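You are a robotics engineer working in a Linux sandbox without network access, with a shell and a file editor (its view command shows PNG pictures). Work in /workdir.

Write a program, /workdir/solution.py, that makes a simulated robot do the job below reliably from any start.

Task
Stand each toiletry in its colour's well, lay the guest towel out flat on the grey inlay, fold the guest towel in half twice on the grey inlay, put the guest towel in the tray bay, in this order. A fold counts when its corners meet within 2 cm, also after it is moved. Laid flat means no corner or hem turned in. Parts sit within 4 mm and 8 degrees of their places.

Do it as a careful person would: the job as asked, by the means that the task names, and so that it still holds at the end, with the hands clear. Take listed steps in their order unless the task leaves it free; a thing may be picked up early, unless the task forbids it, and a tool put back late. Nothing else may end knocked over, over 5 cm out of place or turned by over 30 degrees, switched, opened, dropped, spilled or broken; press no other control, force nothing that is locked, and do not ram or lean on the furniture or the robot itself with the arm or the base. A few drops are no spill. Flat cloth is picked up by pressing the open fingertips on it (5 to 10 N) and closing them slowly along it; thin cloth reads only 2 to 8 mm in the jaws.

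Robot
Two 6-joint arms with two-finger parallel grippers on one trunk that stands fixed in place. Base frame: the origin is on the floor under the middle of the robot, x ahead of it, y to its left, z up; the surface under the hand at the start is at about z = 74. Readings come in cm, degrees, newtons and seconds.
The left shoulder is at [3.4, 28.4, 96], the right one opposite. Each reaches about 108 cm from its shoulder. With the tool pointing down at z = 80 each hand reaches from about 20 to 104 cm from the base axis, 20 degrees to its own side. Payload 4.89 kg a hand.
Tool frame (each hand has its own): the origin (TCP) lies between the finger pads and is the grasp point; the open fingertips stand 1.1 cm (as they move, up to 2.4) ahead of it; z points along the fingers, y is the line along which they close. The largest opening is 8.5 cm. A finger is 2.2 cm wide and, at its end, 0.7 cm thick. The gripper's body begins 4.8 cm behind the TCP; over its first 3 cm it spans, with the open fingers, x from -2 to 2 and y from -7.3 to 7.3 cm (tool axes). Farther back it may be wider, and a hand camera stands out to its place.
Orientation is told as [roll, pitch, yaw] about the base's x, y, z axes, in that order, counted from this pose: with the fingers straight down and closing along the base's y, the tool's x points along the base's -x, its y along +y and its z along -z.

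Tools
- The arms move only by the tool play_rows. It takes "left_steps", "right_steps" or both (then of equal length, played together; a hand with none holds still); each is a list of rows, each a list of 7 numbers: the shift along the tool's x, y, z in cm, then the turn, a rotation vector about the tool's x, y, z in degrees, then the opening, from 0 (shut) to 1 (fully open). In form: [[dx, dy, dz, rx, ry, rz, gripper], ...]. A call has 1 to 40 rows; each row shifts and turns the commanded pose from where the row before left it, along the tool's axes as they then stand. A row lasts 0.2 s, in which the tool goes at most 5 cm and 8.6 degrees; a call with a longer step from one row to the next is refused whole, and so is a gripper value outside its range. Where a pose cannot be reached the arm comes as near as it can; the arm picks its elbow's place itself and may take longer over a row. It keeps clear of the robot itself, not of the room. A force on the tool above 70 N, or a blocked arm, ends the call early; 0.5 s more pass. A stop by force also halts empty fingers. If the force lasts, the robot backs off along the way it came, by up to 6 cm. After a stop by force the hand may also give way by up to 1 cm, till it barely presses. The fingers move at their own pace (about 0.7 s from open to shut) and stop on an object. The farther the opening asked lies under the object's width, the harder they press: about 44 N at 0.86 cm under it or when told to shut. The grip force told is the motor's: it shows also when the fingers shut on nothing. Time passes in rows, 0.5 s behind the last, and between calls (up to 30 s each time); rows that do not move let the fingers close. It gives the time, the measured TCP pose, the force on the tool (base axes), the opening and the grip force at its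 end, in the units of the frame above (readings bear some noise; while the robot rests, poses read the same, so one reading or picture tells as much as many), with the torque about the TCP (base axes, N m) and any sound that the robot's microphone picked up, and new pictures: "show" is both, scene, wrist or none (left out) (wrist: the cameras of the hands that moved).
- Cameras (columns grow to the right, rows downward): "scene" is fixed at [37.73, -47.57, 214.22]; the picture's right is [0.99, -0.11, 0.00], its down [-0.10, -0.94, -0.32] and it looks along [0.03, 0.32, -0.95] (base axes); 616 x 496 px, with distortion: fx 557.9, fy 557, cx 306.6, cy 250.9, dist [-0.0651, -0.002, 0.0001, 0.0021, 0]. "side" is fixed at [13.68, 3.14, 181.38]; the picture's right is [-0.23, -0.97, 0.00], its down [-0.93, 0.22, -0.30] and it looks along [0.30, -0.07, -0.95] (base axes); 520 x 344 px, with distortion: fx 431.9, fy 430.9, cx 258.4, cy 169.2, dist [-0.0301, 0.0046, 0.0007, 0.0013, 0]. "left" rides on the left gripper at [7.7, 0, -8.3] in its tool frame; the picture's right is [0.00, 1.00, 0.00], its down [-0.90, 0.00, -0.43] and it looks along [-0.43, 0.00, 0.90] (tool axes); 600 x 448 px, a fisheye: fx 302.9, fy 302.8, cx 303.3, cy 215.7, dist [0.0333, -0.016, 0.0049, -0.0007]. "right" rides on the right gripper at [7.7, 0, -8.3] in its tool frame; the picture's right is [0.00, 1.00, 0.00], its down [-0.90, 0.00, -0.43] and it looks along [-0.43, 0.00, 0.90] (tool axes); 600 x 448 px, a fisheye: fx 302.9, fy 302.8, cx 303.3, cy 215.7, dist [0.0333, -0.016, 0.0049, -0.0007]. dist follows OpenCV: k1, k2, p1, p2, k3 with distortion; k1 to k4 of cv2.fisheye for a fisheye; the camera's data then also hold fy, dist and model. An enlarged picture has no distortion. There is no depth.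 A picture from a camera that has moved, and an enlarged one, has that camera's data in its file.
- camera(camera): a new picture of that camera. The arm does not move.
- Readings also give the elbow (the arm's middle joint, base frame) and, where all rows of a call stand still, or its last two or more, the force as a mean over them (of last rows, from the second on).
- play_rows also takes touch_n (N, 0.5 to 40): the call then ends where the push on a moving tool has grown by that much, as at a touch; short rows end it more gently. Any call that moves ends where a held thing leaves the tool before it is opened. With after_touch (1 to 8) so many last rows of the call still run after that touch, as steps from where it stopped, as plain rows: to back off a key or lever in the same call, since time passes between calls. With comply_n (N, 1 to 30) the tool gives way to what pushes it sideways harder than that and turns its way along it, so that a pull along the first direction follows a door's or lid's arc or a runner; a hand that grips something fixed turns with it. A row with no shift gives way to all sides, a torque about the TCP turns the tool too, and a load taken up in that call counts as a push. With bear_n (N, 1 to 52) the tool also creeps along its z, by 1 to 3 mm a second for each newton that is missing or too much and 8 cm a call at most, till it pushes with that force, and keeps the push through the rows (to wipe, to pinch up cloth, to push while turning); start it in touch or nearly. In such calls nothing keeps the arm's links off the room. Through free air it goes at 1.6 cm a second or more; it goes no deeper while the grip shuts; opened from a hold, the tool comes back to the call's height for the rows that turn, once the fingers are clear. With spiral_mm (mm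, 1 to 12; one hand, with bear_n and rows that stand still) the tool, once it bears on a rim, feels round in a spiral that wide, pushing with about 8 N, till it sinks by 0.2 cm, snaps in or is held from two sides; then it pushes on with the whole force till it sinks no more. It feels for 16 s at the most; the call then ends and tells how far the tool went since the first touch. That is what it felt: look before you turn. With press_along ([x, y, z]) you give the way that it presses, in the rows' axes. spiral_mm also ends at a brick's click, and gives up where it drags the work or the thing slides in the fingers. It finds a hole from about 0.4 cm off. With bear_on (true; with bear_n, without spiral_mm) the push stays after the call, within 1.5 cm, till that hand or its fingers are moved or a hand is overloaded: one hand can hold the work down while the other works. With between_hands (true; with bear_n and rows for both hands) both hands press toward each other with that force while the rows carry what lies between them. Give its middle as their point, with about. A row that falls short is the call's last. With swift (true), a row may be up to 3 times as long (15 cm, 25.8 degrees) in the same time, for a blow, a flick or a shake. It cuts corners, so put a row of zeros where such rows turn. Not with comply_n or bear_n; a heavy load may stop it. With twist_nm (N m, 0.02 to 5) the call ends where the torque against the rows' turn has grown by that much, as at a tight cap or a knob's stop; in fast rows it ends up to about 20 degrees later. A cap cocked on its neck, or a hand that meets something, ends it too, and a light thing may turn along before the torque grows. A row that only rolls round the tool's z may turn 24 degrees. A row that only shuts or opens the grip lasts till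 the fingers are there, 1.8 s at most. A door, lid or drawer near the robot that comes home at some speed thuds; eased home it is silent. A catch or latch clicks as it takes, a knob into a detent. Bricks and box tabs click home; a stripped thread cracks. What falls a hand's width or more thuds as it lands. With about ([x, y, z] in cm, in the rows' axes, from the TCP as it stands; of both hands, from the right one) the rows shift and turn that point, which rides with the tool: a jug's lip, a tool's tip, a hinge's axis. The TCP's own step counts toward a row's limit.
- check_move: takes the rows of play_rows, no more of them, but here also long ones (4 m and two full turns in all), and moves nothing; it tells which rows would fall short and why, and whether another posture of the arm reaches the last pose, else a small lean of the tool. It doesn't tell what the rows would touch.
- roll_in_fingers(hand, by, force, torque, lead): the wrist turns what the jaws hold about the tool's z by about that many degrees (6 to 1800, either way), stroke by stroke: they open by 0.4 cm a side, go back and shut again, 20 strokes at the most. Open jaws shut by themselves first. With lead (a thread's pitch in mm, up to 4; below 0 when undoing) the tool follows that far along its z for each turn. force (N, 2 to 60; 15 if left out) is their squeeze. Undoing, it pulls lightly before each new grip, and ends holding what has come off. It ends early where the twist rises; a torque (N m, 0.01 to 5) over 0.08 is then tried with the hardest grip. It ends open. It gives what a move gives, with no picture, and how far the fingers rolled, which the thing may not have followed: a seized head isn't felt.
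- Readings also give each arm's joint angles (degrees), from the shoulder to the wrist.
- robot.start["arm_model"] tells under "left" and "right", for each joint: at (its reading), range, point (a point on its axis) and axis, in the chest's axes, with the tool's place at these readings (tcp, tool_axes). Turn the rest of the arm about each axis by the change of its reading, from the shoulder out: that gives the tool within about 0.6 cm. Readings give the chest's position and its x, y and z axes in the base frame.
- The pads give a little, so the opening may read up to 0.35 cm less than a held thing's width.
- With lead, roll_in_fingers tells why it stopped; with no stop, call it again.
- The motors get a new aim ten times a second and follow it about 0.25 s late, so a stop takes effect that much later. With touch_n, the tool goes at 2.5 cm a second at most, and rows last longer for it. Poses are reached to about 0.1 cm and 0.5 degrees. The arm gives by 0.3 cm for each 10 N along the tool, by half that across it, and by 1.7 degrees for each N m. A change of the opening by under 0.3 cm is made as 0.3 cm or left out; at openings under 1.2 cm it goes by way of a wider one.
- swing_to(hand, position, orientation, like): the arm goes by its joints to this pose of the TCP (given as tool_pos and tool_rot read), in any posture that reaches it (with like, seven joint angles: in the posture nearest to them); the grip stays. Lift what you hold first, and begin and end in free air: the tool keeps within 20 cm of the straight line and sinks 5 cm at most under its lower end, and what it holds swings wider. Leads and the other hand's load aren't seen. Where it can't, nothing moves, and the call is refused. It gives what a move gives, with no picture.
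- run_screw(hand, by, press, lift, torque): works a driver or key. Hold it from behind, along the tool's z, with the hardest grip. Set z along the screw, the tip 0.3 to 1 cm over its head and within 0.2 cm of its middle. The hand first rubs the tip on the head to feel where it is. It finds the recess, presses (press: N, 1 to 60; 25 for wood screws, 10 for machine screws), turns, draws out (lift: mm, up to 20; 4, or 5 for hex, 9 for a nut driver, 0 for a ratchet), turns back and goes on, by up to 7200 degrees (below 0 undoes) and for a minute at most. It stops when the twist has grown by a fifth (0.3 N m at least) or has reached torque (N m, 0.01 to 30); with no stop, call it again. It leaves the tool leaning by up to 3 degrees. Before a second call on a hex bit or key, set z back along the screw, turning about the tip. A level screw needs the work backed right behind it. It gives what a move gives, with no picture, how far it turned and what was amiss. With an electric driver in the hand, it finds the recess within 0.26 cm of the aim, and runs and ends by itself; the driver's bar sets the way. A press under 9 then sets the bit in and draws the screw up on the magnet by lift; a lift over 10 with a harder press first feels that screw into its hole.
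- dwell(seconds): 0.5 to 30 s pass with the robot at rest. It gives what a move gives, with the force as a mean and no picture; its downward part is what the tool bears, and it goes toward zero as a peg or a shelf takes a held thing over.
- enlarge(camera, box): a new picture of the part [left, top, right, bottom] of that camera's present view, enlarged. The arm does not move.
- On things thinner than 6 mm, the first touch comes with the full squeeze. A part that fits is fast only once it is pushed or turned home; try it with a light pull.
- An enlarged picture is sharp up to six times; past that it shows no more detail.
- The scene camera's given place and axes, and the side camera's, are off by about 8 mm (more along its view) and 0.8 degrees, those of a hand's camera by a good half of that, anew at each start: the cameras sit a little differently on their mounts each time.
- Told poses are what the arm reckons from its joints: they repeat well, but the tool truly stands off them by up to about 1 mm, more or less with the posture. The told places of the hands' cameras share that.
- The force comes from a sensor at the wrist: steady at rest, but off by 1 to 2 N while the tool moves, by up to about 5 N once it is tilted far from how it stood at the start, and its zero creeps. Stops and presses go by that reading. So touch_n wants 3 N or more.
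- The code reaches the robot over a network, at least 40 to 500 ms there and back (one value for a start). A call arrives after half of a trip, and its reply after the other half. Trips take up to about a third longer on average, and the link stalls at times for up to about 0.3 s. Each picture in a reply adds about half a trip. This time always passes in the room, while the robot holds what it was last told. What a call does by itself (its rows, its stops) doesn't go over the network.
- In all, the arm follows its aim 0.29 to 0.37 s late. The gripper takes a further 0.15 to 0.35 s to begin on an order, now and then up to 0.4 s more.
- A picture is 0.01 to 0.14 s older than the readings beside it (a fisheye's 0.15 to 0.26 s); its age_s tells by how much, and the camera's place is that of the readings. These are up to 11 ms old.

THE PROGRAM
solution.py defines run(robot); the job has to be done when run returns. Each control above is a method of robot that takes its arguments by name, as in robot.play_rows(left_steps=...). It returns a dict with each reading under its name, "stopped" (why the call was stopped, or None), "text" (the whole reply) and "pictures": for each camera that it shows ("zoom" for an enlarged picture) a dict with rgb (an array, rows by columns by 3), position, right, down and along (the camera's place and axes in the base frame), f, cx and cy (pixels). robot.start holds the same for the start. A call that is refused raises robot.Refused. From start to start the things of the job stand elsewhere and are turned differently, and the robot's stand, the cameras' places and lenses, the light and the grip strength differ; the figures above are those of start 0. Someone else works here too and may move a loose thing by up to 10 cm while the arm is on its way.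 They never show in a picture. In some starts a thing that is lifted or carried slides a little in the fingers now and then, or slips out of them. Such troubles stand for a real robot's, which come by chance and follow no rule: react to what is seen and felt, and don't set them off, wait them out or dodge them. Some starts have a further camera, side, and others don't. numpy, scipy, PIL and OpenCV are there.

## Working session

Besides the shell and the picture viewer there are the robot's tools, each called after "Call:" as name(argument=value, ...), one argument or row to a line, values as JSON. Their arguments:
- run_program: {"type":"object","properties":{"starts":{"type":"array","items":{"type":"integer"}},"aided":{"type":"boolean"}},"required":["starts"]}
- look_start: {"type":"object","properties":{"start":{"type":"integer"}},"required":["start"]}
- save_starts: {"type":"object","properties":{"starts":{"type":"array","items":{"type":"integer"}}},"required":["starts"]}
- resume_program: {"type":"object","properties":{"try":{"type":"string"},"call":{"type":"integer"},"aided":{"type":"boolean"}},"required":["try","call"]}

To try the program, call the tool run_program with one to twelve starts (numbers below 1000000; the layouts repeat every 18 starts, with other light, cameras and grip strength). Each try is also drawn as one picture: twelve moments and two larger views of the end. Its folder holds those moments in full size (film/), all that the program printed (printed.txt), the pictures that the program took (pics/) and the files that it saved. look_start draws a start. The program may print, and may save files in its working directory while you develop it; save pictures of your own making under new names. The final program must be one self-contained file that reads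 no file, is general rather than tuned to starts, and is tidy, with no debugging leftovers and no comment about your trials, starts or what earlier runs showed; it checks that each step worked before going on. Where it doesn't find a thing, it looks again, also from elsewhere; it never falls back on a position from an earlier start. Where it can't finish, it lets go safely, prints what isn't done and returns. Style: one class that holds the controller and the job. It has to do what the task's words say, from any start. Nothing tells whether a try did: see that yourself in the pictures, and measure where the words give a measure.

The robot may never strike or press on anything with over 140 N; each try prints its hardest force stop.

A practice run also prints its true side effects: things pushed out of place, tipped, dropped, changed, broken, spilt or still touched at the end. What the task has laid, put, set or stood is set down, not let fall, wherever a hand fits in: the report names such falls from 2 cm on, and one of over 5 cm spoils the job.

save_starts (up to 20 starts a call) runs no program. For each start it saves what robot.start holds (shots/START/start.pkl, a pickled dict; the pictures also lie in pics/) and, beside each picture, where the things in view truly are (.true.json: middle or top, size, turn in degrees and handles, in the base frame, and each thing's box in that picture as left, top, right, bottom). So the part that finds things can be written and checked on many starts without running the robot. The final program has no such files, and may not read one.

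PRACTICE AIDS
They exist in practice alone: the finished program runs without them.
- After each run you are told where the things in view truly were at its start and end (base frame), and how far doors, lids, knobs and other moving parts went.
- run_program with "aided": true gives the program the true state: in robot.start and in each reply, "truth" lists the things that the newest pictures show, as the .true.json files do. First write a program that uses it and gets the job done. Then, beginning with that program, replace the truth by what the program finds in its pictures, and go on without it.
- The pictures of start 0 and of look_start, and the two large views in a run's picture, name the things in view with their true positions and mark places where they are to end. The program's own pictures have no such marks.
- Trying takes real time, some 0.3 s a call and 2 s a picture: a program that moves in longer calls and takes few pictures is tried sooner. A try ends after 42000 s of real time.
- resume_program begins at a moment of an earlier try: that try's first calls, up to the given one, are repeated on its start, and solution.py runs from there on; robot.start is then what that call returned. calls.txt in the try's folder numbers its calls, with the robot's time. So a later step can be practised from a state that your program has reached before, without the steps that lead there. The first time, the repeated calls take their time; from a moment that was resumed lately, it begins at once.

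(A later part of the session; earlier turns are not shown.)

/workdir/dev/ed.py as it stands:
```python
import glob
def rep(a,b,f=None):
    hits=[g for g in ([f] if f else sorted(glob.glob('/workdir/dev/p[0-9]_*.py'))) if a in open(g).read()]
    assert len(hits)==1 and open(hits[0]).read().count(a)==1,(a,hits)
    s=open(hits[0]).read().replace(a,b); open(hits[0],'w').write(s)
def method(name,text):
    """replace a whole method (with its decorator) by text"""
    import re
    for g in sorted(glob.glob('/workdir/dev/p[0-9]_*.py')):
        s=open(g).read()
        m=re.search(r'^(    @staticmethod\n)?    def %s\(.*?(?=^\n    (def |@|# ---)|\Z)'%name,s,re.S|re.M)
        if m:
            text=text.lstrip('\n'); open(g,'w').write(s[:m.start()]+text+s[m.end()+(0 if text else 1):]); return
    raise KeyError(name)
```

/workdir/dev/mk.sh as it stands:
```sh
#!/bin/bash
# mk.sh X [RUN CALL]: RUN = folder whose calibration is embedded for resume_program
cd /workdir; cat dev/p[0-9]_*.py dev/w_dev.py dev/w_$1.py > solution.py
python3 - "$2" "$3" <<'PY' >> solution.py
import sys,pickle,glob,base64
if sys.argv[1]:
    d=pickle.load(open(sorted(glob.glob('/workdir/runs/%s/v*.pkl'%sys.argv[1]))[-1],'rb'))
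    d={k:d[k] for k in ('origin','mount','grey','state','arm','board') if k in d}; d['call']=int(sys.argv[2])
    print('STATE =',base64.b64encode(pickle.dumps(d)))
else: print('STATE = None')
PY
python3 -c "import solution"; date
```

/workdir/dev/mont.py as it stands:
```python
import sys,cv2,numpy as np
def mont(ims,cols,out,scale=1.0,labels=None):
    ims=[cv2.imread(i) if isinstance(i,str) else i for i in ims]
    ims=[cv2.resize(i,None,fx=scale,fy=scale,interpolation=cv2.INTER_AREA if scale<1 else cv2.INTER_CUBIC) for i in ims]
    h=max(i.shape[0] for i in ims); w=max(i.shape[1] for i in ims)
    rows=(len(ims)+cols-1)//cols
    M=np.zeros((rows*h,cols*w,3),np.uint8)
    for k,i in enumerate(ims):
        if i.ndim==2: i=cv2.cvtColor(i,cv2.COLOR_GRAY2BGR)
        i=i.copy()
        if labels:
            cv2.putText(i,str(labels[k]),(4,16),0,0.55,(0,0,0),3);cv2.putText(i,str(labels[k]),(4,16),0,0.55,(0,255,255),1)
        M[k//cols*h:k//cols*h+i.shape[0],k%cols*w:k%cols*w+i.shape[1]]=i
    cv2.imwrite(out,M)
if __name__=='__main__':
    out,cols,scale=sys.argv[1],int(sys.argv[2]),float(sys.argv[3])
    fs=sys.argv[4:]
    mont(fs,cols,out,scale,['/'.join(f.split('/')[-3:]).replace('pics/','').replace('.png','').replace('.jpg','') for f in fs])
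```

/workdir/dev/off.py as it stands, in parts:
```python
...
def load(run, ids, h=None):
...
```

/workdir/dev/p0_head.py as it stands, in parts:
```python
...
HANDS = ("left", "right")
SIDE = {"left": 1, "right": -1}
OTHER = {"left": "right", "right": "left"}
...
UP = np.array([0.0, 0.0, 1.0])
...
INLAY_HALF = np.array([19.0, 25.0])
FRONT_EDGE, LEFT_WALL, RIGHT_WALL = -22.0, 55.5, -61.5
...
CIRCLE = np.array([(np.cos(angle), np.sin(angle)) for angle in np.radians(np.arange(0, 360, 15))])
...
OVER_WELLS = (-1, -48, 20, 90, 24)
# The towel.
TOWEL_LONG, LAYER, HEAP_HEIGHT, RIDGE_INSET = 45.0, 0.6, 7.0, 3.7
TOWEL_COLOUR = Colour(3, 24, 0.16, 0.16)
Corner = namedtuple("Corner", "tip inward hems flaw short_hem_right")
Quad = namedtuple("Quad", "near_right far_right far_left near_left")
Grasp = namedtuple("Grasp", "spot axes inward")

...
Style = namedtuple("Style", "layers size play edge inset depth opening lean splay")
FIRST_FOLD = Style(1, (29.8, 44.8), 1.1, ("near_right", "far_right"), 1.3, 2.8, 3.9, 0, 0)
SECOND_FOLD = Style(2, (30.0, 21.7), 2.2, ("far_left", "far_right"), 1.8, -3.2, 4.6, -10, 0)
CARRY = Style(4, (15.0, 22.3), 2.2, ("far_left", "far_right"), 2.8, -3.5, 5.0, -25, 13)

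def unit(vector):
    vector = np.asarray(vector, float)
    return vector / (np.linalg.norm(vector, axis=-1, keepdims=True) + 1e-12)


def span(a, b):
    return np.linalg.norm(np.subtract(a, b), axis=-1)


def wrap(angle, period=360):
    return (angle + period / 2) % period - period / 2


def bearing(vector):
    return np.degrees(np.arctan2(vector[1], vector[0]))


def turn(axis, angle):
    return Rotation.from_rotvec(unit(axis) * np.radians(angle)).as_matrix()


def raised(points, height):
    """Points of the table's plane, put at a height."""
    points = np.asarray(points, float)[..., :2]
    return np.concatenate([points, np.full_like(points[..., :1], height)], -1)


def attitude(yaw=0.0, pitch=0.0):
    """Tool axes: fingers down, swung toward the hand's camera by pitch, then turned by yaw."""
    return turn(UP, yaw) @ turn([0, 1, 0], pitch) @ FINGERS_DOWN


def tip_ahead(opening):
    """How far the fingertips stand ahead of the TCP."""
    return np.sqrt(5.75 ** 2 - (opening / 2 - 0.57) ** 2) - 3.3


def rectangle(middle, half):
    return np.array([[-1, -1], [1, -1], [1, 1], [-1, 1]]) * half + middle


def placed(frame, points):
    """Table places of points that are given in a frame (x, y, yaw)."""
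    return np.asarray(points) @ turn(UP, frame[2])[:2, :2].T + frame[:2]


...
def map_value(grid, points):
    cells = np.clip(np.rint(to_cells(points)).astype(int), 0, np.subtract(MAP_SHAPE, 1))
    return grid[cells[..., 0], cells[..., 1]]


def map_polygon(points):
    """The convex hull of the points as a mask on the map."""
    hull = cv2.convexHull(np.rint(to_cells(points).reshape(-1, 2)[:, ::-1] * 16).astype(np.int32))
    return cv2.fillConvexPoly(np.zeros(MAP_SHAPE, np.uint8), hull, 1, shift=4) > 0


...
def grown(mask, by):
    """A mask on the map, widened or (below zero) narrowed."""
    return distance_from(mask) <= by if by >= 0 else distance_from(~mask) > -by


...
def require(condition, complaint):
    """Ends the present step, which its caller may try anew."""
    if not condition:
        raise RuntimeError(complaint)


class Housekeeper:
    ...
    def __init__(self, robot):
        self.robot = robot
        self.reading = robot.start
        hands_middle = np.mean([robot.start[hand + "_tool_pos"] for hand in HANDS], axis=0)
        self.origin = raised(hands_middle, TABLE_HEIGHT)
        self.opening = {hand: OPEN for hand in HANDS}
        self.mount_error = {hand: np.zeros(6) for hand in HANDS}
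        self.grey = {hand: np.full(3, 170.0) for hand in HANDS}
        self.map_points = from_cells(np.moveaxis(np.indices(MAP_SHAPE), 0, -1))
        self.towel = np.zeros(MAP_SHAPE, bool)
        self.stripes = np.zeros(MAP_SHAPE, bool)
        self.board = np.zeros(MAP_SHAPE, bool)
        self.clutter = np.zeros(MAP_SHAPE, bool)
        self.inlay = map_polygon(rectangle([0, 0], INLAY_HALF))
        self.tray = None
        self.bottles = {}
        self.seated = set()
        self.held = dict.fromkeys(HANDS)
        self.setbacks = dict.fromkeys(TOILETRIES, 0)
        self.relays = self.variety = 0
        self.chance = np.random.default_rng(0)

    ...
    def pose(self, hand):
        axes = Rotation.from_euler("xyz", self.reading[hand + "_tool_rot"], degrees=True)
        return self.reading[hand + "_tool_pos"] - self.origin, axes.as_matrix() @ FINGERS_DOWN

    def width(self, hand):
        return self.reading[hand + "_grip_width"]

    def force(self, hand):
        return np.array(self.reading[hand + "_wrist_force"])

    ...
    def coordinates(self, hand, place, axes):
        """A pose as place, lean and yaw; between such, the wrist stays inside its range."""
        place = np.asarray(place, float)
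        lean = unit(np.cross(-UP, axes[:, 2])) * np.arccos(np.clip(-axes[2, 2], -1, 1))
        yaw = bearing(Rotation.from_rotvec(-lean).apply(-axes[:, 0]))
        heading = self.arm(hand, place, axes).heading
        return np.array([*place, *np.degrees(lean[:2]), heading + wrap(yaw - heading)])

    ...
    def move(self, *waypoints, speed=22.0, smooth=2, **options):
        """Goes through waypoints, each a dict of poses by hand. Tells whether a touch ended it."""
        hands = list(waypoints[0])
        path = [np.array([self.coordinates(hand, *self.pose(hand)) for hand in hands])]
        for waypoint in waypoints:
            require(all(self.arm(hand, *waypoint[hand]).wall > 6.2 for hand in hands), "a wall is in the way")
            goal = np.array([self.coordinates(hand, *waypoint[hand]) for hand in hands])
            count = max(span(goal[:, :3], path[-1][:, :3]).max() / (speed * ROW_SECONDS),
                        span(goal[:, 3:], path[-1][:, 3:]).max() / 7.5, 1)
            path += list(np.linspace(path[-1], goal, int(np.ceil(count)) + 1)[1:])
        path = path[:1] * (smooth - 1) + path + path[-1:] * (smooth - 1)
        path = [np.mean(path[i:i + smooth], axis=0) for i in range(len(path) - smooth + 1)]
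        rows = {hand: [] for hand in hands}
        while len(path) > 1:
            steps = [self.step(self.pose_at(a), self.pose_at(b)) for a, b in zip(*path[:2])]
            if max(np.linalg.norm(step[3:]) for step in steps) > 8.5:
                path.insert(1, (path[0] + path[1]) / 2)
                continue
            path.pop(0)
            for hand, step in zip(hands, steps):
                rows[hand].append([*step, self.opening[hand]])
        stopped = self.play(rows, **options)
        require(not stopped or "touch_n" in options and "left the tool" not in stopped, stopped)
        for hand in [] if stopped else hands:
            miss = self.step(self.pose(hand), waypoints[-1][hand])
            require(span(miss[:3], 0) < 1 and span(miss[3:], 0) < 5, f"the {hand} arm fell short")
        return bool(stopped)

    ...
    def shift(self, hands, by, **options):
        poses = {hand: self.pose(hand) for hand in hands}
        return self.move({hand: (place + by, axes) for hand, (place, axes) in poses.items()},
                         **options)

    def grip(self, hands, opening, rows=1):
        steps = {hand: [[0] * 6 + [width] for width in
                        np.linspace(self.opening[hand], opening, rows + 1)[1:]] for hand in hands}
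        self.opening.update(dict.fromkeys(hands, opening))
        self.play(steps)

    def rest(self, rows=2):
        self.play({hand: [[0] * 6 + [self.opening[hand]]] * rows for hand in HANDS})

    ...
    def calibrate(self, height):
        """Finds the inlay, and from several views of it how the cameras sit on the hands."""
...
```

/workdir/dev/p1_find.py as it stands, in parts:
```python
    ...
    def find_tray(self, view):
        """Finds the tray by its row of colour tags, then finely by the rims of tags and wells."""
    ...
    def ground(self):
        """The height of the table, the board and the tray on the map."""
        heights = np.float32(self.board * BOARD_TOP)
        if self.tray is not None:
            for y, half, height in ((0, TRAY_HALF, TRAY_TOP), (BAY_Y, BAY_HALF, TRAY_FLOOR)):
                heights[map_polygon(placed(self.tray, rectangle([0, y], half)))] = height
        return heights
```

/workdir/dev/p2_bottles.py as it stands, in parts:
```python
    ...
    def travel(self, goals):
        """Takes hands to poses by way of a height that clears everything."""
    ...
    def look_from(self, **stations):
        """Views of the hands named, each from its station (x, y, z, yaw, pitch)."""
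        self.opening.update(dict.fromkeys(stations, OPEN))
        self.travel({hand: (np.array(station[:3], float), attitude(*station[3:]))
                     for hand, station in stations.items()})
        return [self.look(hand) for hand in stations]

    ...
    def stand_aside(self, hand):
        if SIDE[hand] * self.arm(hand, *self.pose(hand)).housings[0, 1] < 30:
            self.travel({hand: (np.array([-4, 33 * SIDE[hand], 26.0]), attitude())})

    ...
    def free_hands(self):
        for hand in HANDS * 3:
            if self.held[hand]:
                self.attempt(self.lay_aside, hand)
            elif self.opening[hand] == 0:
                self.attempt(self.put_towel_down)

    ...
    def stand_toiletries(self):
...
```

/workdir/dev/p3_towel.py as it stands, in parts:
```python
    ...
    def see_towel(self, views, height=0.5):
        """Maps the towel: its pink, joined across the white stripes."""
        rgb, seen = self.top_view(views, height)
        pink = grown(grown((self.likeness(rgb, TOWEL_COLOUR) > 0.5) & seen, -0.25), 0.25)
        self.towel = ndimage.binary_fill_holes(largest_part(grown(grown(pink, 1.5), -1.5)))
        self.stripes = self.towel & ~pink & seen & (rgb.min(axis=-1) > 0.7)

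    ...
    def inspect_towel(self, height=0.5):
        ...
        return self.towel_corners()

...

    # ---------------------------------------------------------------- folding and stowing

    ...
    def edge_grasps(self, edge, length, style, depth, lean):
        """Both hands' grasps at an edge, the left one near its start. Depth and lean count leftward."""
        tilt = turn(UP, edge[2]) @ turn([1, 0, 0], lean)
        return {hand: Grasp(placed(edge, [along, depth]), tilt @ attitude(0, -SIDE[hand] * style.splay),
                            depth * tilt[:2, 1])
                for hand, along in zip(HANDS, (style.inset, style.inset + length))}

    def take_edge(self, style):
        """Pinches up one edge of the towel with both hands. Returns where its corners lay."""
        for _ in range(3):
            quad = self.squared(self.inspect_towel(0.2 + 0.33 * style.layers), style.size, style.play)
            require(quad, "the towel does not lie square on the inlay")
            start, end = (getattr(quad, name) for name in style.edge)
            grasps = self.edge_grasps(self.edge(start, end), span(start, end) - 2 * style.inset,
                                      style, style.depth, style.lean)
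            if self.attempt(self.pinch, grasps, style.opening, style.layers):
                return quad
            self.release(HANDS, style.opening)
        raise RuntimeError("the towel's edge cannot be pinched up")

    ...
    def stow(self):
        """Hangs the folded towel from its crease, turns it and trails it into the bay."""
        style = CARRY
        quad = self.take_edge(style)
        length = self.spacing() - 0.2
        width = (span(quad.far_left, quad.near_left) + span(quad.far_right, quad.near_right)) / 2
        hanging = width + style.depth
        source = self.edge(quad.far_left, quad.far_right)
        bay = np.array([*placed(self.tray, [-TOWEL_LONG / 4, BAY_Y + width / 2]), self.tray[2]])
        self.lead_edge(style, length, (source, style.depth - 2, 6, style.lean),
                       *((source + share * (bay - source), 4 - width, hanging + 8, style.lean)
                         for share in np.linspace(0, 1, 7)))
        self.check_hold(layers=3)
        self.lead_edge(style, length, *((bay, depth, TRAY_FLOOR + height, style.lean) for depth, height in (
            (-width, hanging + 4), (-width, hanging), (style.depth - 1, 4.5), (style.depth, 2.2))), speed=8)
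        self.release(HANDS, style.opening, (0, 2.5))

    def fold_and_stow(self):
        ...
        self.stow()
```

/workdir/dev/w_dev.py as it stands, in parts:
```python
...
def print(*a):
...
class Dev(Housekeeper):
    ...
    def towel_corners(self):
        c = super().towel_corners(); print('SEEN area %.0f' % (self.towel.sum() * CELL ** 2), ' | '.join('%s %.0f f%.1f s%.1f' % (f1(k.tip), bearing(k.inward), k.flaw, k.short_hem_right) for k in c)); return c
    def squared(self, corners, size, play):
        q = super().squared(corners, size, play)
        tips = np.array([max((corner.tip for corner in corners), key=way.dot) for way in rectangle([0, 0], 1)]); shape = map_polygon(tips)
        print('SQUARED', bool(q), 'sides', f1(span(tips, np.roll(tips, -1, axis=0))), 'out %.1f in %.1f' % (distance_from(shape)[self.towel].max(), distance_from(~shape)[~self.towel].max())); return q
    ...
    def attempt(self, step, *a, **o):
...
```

View /workdir/view/a.jpg

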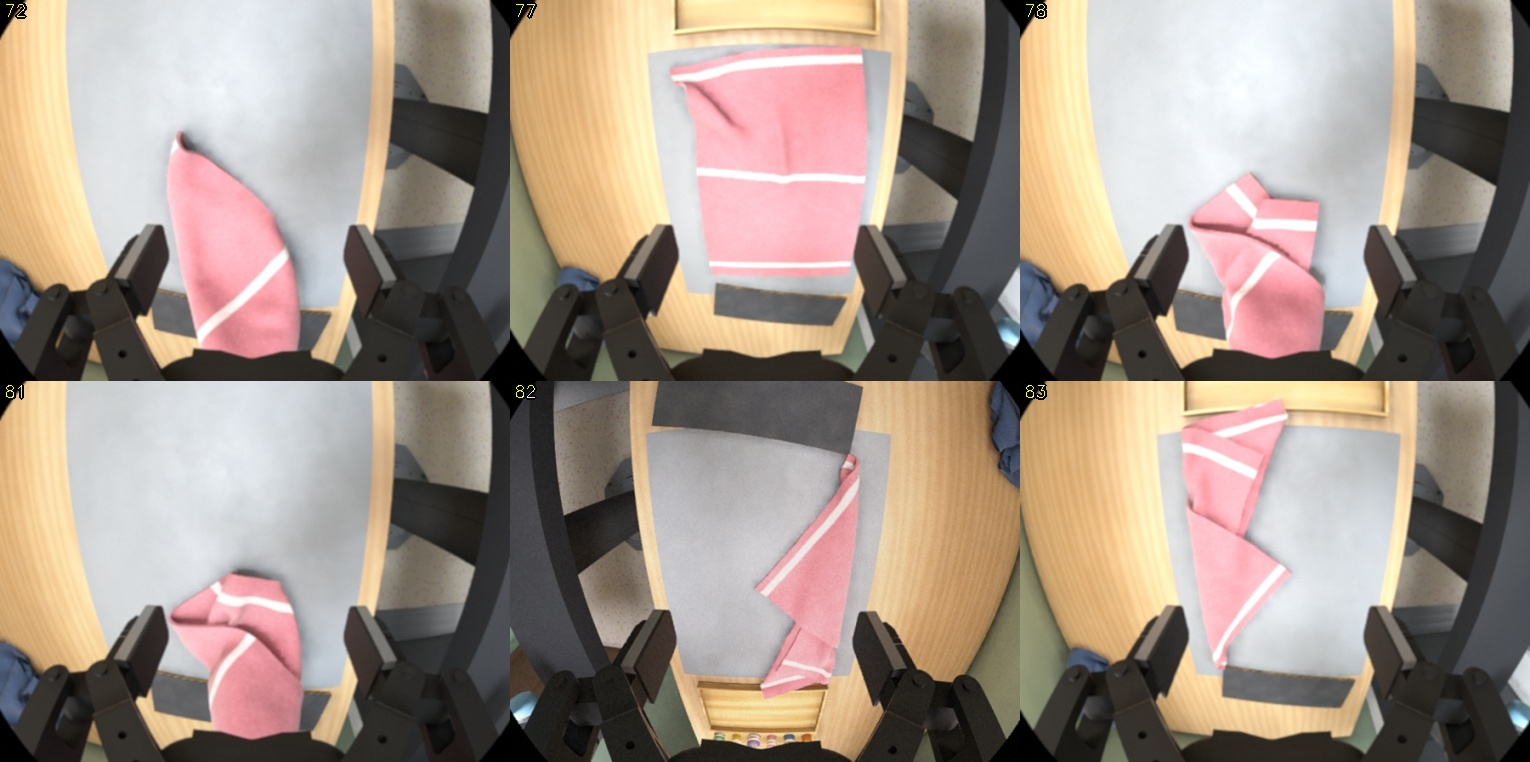

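```bash
cd /workdir/dev; grep -B3 -m1 "^move: the left" /workdir/runs/032_start1/log.txt | cut -c1-330; python3 - <<'E'
s=open('p3_towel.py').read()
head=s[:s.index('    def squared(')]
new='''    def squared(self, corners, style, slack=0.0):
        """The four corners, if the towel lies on the inlay as the rectangle it should be, else None."""
        corners = [max(corners, key=lambda corner: way @ corner.tip) for way in rectangle([0, 0], 1)]
        tips = np.array([corner.tip for corner in corners])
        shape, play = map_polygon(tips), style.play + slack
        ragged = self.towel & ~grown(shape, play) | grown(shape, -play) & ~self.towel
        sides = span(tips, np.roll(tips, -1, axis=0))
        turned_in = style.layers == 1 and max(corner.flaw for corner in corners) > play
        if (ragged.any() or turned_in or np.abs(sides - np.tile(style.size, 2)).max() > play
                or (np.abs(tips) > INLAY_HALF + slack).any()):
            return None
        return Quad(*tips)

    # ---------------------------------------------------------------- handling cloth

    def fingertips(self, hand):
        place, axes = self.pose(hand)
        return place + tip_ahead(0) * axes[:, 2]

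    def spacing(self):
        return span(*map(self.fingertips, HANDS))

    def fingertips_at(self, hand, point, axes):
        """The pose with the shut fingers' tips at a point, turned as far as the arm's reach needs."""
        arm = self.arm(hand, point, axes)
        axes = axes @ turn(UP, np.clip(arm.roll, -168, 168) - arm.roll)
        for angle in range(0, 45, 2):
            leaning = turn(turn(UP, arm.heading)[:, 1], -angle) @ axes
            place = point - tip_ahead(0) * leaning[:, 2]
            if self.arm(hand, place, leaning).stretch < 80:
                break
        return place, leaning

    def pinch(self, grasps, opening=HEM_OPENING, layers=1):
        """Presses the fingertips on the cloth and shuts them, the inner finger keeping its place."""
        self.opening.update(dict.fromkeys(grasps, opening))
        widths = np.linspace(opening, 0.5 * max(layers - 2, 0), 11)
        goals, rows = {}, {}
        for hand, (spot, axes, inward, self.slant[hand]) in grasps.items():
            closing = axes[:, 1] * np.sign(axes[:2, 1] @ inward) / 2
            height = max(LAYER * layers - opening * closing[2], (opening + 1.4) * closing[2]) + 1.0
            between = raised(spot - opening * closing[:2], map_value(self.ground(), spot) + height)
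            goals[hand] = self.fingertips_at(hand, between, axes)
            stride = (widths[0] - widths[1]) * closing * [1, 1, -1] @ goals[hand][1]
            rows[hand] = ([[0] * 6 + [opening]] * 8
                          + [[*stride, 0, 0, 0, width] for width in widths[1:]] + [[0] * 7] * 4)
        self.travel(goals)
        self.opening.update(dict.fromkeys(grasps, 0))
        self.play(rows, bear_n=PINCH_FORCE)
        self.check_hold(grasps, layers)

    def holds_cloth(self, hand, layers=1):
        return self.opening[hand] == 0 and self.width(hand) > 0.24 * layers - 0.1

    def check_hold(self, hands=HANDS, layers=1):
        for hand in hands:
            require(self.holds_cloth(hand, layers), f"the {hand} hand has no good hold of the towel")

    def can_pinch(self, grasp):
        """Whether both fingers find level ground, within reach and clear of the wells and walls."""
        soles = placed([*grasp.spot, bearing(grasp.inward)],
                       rectangle([-HEM_OPENING / 2, 0], [HEM_OPENING / 2 + 1.4, 1.4]))
        x, y = soles.T
        return (FRONT_EDGE - 2 < x.min() and x.max() < 32 and self.tray[1] < y.min() and y.max() < 33
                and np.ptp(self.ground()[map_polygon(soles)]) < 0.3)

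    @staticmethod
    def cloth_grasp(spot, inward, along, lean):
        """A grasp that shuts inward, the outer finger lower. The cloth is to be pulled along."""
        across = np.cross(raised(inward, 0), UP)
        yaw = bearing(across if across[:2] @ along > 0 else -across)
        return Grasp(spot, turn(across, lean) @ attitude(yaw), inward, wrap(yaw - bearing(along)))

    def corner_grasp(self, corner, toward=None):
        """Takes a flat corner across its long hem, any other across its tip. None if there is no room."""
        if toward is None:
            toward = corner.tip + corner.hems[int(corner.short_hem_right > 0)]
        along, inward = sorted(corner.hems, key=lambda hem: hem @ (corner.tip - toward))
        lean = self.chance.uniform(7, 12)
        grasps = [self.cloth_grasp(corner.tip + inset * along + HEM_DEPTH * inward, inward, along, lean)
                  for inset in (1.5, 2.2, 3.0) if corner.flaw < CLEAN]
        grasps.append(self.cloth_grasp(corner.tip + TIP_DEPTH * corner.inward, corner.inward, along, lean))
        return next(filter(self.can_pinch, grasps), None)

    def release(self, hands, opening=4.0, onward=(0, 0)):
        """Lets go of cloth, stroking it onward as the fingers rise."""
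        self.grip(hands, opening, rows=3)
        way = [{hand: self.fingertips_at(hand, self.fingertips(hand) + raised(by, lift), self.pose(hand)[1])
                for hand in hands} for by, lift in ((0.4 * np.array(onward), 1.5), (onward, 7))]
        if not self.attempt(self.move, *way, speed=7):
            self.shift(hands, [-2, 0, 6], speed=7)

    def abreast(self, x, z, spacing):
        """Poses of both hands, side by side over what the board leaves free of the inlay."""
        room = self.map_points[self.board][:, 1].min(initial=INLAY_HALF[1])
        middle = max((room - INLAY_HALF[1]) / 2, -1.8)
        return {hand: self.fingertips_at(hand, np.array([x, middle + side * spacing / 2, z]),
                                         attitude(self.slant[hand] - 90 * side))
                for hand, side in SIDE.items()}

    def tension(self):
        self.rest()
        way = unit(self.pose("left")[0] - self.pose("right")[0])
        return (self.force("right") - self.force("left")) @ way / 2

    def stretch(self, z):
        """Holds the towel up and parts the hands till it is taut. Returns their spacing."""
        spacing = np.clip(self.spacing() - 3, 20, 38)
        self.move(self.abreast(-8, z, spacing), smooth=5)
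        slack, pull = self.tension(), 0
        while spacing < TOWEL_LONG and pull < 2:
            spacing += 1.5 if pull < 0.6 else 0.6
            self.move(self.abreast(-8, z, spacing), speed=5, smooth=1)
            pull = self.tension() - slack
        self.check_hold()
        return spacing - np.interp(pull, [3, 8], [0, 0.7])

    def drag_over_edge(self, z, spacing, end):
        """Hangs the towel in front of the table and draws it up over the edge, which trails it flat."""
        way = [(FRONT_EDGE - 5, z), (FRONT_EDGE - 5, z - 18), (0, 6), (end, 1.0)]
        poses = [self.abreast(*point, spacing) for point in way]
        self.move(*poses[:2], smooth=5)
        self.move(*poses[2:], speed=15, smooth=3)
        self.check_hold()

    def trail_out(self, hand):
        """Hangs the towel from one hand and trails it sideways over the inlay."""
        def at(y, z, yaw, pitch):
            return {hand: ([-6, y * SIDE[hand], z],
                           attitude(yaw * SIDE[hand], pitch) @ turn(UP, -self.slant[hand]))}

        self.move({hand: self.fingertips_at(hand, self.fingertips(hand) + 9 * UP, self.pose(hand)[1])},
                  at(-7, 56, -60, -25), speed=20, smooth=6)
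        self.move(at(9, 46, -75, -10), at(26, 31, -90, 0), speed=15, smooth=6)
        self.check_hold([hand])

    def hand_over(self, hand):
        """Leaves the towel to the other hand."""
        self.grip([hand], 4.0)
        self.shift([hand], 5 * UP)
        self.stand_aside(hand)

    def put_towel_down(self):
        """Ends a step that went wrong with the towel on the inlay and both hands free."""
        aloft = [hand for hand in HANDS if self.holds_cloth(hand) and self.fingertips(hand)[2] > 4]
        for hand in aloft[:1]:
            self.hand_over(OTHER[hand])
            self.trail_out(hand)
            self.move({hand: ([6, 18 * SIDE[hand], 5], self.pose(hand)[1])}, speed=12)
        self.release([hand for hand in HANDS if self.opening[hand] == 0])

    # ---------------------------------------------------------------- spreading the towel

    def first_corner(self, corners):
        """The corner most likely to be a true and free one, else any place to take the towel by."""
        middle = self.map_points[self.towel].mean(axis=0)
        corners = sorted(corners, key=lambda c: c.flaw - span(c.tip, middle + [1.5, 0])
                         - 3 * abs(c.short_hem_right) - self.variety * self.chance.random())
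        for spot in sorted(self.map_points[grown(self.towel, -2)][::40], key=np.linalg.norm):
            corners.append(Corner(spot, CIRCLE[0], CIRCLE[[-3, 3]], np.inf, 0))
        corner = next(filter(self.corner_grasp, corners), None)
        require(corner, "the towel is out of reach")
        return corner

    def take_corner(self, hand, station, near, reach, toward=None):
        """Looks from a station for the corner nearest to a place, and pinches it up."""
        for _ in range(3):
            self.see_towel(self.look_from(**{hand: station}))
            corner = min(self.towel_corners(), key=lambda corner: span(corner.tip, near))
            grasp = self.corner_grasp(corner, toward)
            require(grasp and span(corner.tip, near) < reach, "the towel shows no corner to take")
            if self.attempt(self.pinch, {hand: grasp}):
                return corner
            self.release([hand])
        raise RuntimeError("the towel's corner cannot be pinched up")

    def unfold(self, corners):
        """From any heap to a hold on both corners of a long hem, by way of the diagonal."""
        corner = self.first_corner(corners)
        self.variety += 2
        hand = "left" if corner.tip[1] > -20 else "right"
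        self.stand_aside(OTHER[hand])
        self.pinch({hand: self.corner_grasp(corner)})
        for _ in range(4):
            side = SIDE[hand]
            self.trail_out(hand)
            end = self.take_corner(OTHER[hand], (-6, -side, 20, 90 * side, 5), (-6, -40 * side), 56)
            spacing = self.stretch(30)
            if spacing > TOWEL_LONG - 1:
                break
            self.hand_over(hand)
            hand, corner = OTHER[hand], end
        else:
            raise RuntimeError("the towel's opposite corners were not found")

        self.drag_over_edge(30, spacing, 12)
        hand = "left" if corner.short_hem_right + end.short_hem_right / 2 > -0.1 else "right"
        side = SIDE[hand]
        self.release([hand])
        self.take_corner(hand, (-3, 10 * side, 20, 0, 10), (-13, 11 * side), 9,
                         toward=self.fingertips(OTHER[hand])[:2])

    def long_hem(self, corners):
        """Grasps for both hands at the two corners of a long hem, the nearer hem first, or None."""
        flat = [corner for corner in corners if corner.flaw < 2 * CLEAN]
        pairs = [(left, right) for left, right in product(flat, flat)
                 if left.tip[1] - right.tip[1] > 30 and 39 < span(left.tip, right.tip) < TOWEL_LONG + 1.5
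                 and left.short_hem_right * right.short_hem_right < -0.3]
        for left, right in sorted(pairs, key=lambda pair: pair[0].tip[0] + pair[1].tip[0]):
            grasps = {"left": self.corner_grasp(left, right.tip), "right": self.corner_grasp(right, left.tip)}
            if all(grasps.values()):
                return grasps
        return None

    def lay_out(self, corners):
        """Takes the towel by the corners of a long hem and lays it on the inlay."""
        grasps = self.long_hem(corners)
        if grasps and self.relays < 4:
            self.pinch(grasps)
            self.relays += 1
        else:
            self.relays = 0
            self.unfold(corners)
        self.drag_over_edge(35, self.stretch(35), 10)
        self.release(HANDS, 2.8, (4, 0))

    def spread_towel(self):
        for lays in range(12):
            corners = self.inspect_towel()
            if self.squared(corners, FIRST_FOLD, np.clip(0.15 * (lays - 2), 0, 0.6)):
                return
            if not self.attempt(self.lay_out, corners):
                self.free_hands()
        raise RuntimeError("the towel does not come to lie flat")

'''
tail=s[s.index('    # ---------------------------------------------------------------- folding and'):]
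open('p3_towel.py','w').write(head+new+tail)
from ed import *
rep('''                            depth * tilt[:2, 1])''','''                            depth * tilt[:2, 1], 0)''')
rep('''0.33 * style.layers), style.size, style.play)''','''0.33 * style.layers), style, 0.9)''')
rep('''        for _ in range(3):
            quad = self.sq''','''        for more_lean in (0, 4, 7):
            quad = self.sq''')
rep('''style, style.depth, style.lean)
            if self''','''style, style.depth, style.lean + np.sign(style.lean) * more_lean)
            if self''')
rep('''TOWEL_LONG, LAYER, HEAP_HEIGHT, RIDGE_INSET = 45.0, 0.6, 7.0, 3.7''','''TOWEL_LONG, LAYER, HEAP_HEIGHT = 45.0, 0.6, 7.0
HEM_DEPTH, TIP_DEPTH, HEM_OPENING, PINCH_FORCE = 2.8, 3.3, 3.9, 10
CLEAN = 1.2''')
rep('"spot axes inward")','"spot axes inward slant")')
rep('''Style(1, (29.8, 44.8), 1.1, ("near_right", "far_right"), 1.3, 2.8, 3.9, 0, 0)''','''Style(1, (29.1, 44.6), 1.2, ("near_right", "far_right"), 1.3, 2.8, 3.9, 8, 0)''')
rep('(30.0, 21.7), 2.2','(30.0, 21.7), 1.3'); rep('(15.0, 22.3), 2.2','(15.0, 22.3), 1.3')
rep('''        self.held = dict.fromkeys(HANDS)
''','''        self.held = dict.fromkeys(HANDS)
        self.slant = dict.fromkeys(HANDS, 0.0)
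''')
rep('''    def squared(self, corners, size, play):
        q = super().squared(corners, size, play)''','''    def squared(self, corners, *a):
        q = super().squared(corners, *a)''','w_dev.py')
E
cat > t_roll.py <<'E'
from off import *
h,vs=load('/workdir/runs/032_start6',[77,78]); h.see_towel(vs); c=h.towel_corners()
for yaw in (150,170,178,-178,-170,-160):
    p=np.array([0,10,1.]); a=attitude(yaw); print(yaw, '%.0f %.0f'%(h.arm('left',p,a).roll, h.arm('left',*h.fingertips_at('left',p,a)).roll),end=' | ')
print()
for k,g in h.long_hem(c).items(): print(k,g.spot,h.coordinates(k,raised(g.spot,0),g.axes),g.inward,g.slant,g.axes[:,2])
g=h.corner_grasp(c[0]._replace(flaw=3)); print(c[0],g.spot,h.coordinates('left',raised(g.spot,0),g.axes),g.slant, bearing(-(attitude(-90)@turn(UP,-g.slant))[:,0]))
E
python3 t_roll.py
```

```text
TIPS -2.0,21.9,2.5 -4.0,-33.0,23.5
  #278 t735 put_towel_down>release>grip L -1.8,21.8,5.5/0,-1,-90 F1,1,2 w4.09/0 
  #279 t737 free_hands>put_towel_down>release L -2.0,21.9,11.0/0,-0,-90 F-0,1,-1 w3.99/0 
move: the left arm fell short
150 164 164 | 170 -176 177 | 178 -168 -168 | -178 -164 -164 | -170 -156 -156 | -160 -146 -146 | 
left [-13.62  17.5 ] [-13.62  17.5    0.     0.   -10.18 -90.  ] [1. 0.] 2.4186970371582106 [ 0.18  0.   -0.98]
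right [-10.91 -23.77] [-10.91 -23.77   0.     0.9   -8.3   96.18] [0.99 0.11] -3.628767760987216 [ 0.14  0.02 -0.99]Traceback (most recent call last):
  File "/workdir/dev/t_roll.py", line 7, in <module>
    g=h.corner_grasp(c[0]._replace(flaw=3)); print(c[0],g.spot,h.coordinates('left',raised(g.spot,0),g.axes),g.slant, bearing(-(attitude(-90)@turn(UP,-g.slant))[:,0]))
                                                        ^^^^^^
AttributeError: 'NoneType' object has no attribute 'spot'
```

```bash
cd /workdir/dev; python3 - <<'E'
from ed import *
rep("turn(UP, np.clip(arm.roll, -168, 168) - arm.roll)","turn(UP, arm.roll - np.clip(arm.roll, -168, 168))")
rep("span(miss[:3], 0) < 1 and","span(miss[:3], 0) < 1.8 and")
rep('''        self.release([hand for hand in HANDS if self.opening[hand] == 0])
''','''        self.release([hand for hand in HANDS if self.opening[hand] == 0])
''')
rep('''        style = CARRY
''','''        style = CARRY
        require(self.find_tray(self.look_from(right=OVER_WELLS)[0]), "the tray is not in sight")
''')
E
sed -i 's/c\[0\]/c[2]/g' t_roll.py; python3 t_roll.py | cut -c1-300 | sed -n '1p;4p'
cat > w_a.py <<'E'
MAXLAYS = 6
def main(h):
    if not h.seated:
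        h.calibrate(30)
        if not h.stand_toiletries(): return 'bottles'
    h.fold_and_stow()
    h.stand_aside('left'); h.look_from(right=(-1, -38, 25, 0, 20)); h.look_from(right=OVER_WELLS); print('END'); return True
E
./mk.sh a
```

```text
150 164 164 | 170 -176 -168 | 178 -168 -168 | -178 -164 -164 | -170 -156 -156 | -160 -146 -146 | 
Corner(tip=array([12.98, 19.59]), inward=array([-0.73, -0.68]), hems=(array([-1.,  0.]), array([ 0.04, -1.  ])), flaw=np.float64(0.4736421891035292), short_hem_right=np.float64(0.932705924206899)) [10.57 17.34] [ 10.57  17.34   0.    -4.91   5.27 -47.  ] 40.894052260667934 -49.10594773928295
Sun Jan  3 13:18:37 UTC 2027
```

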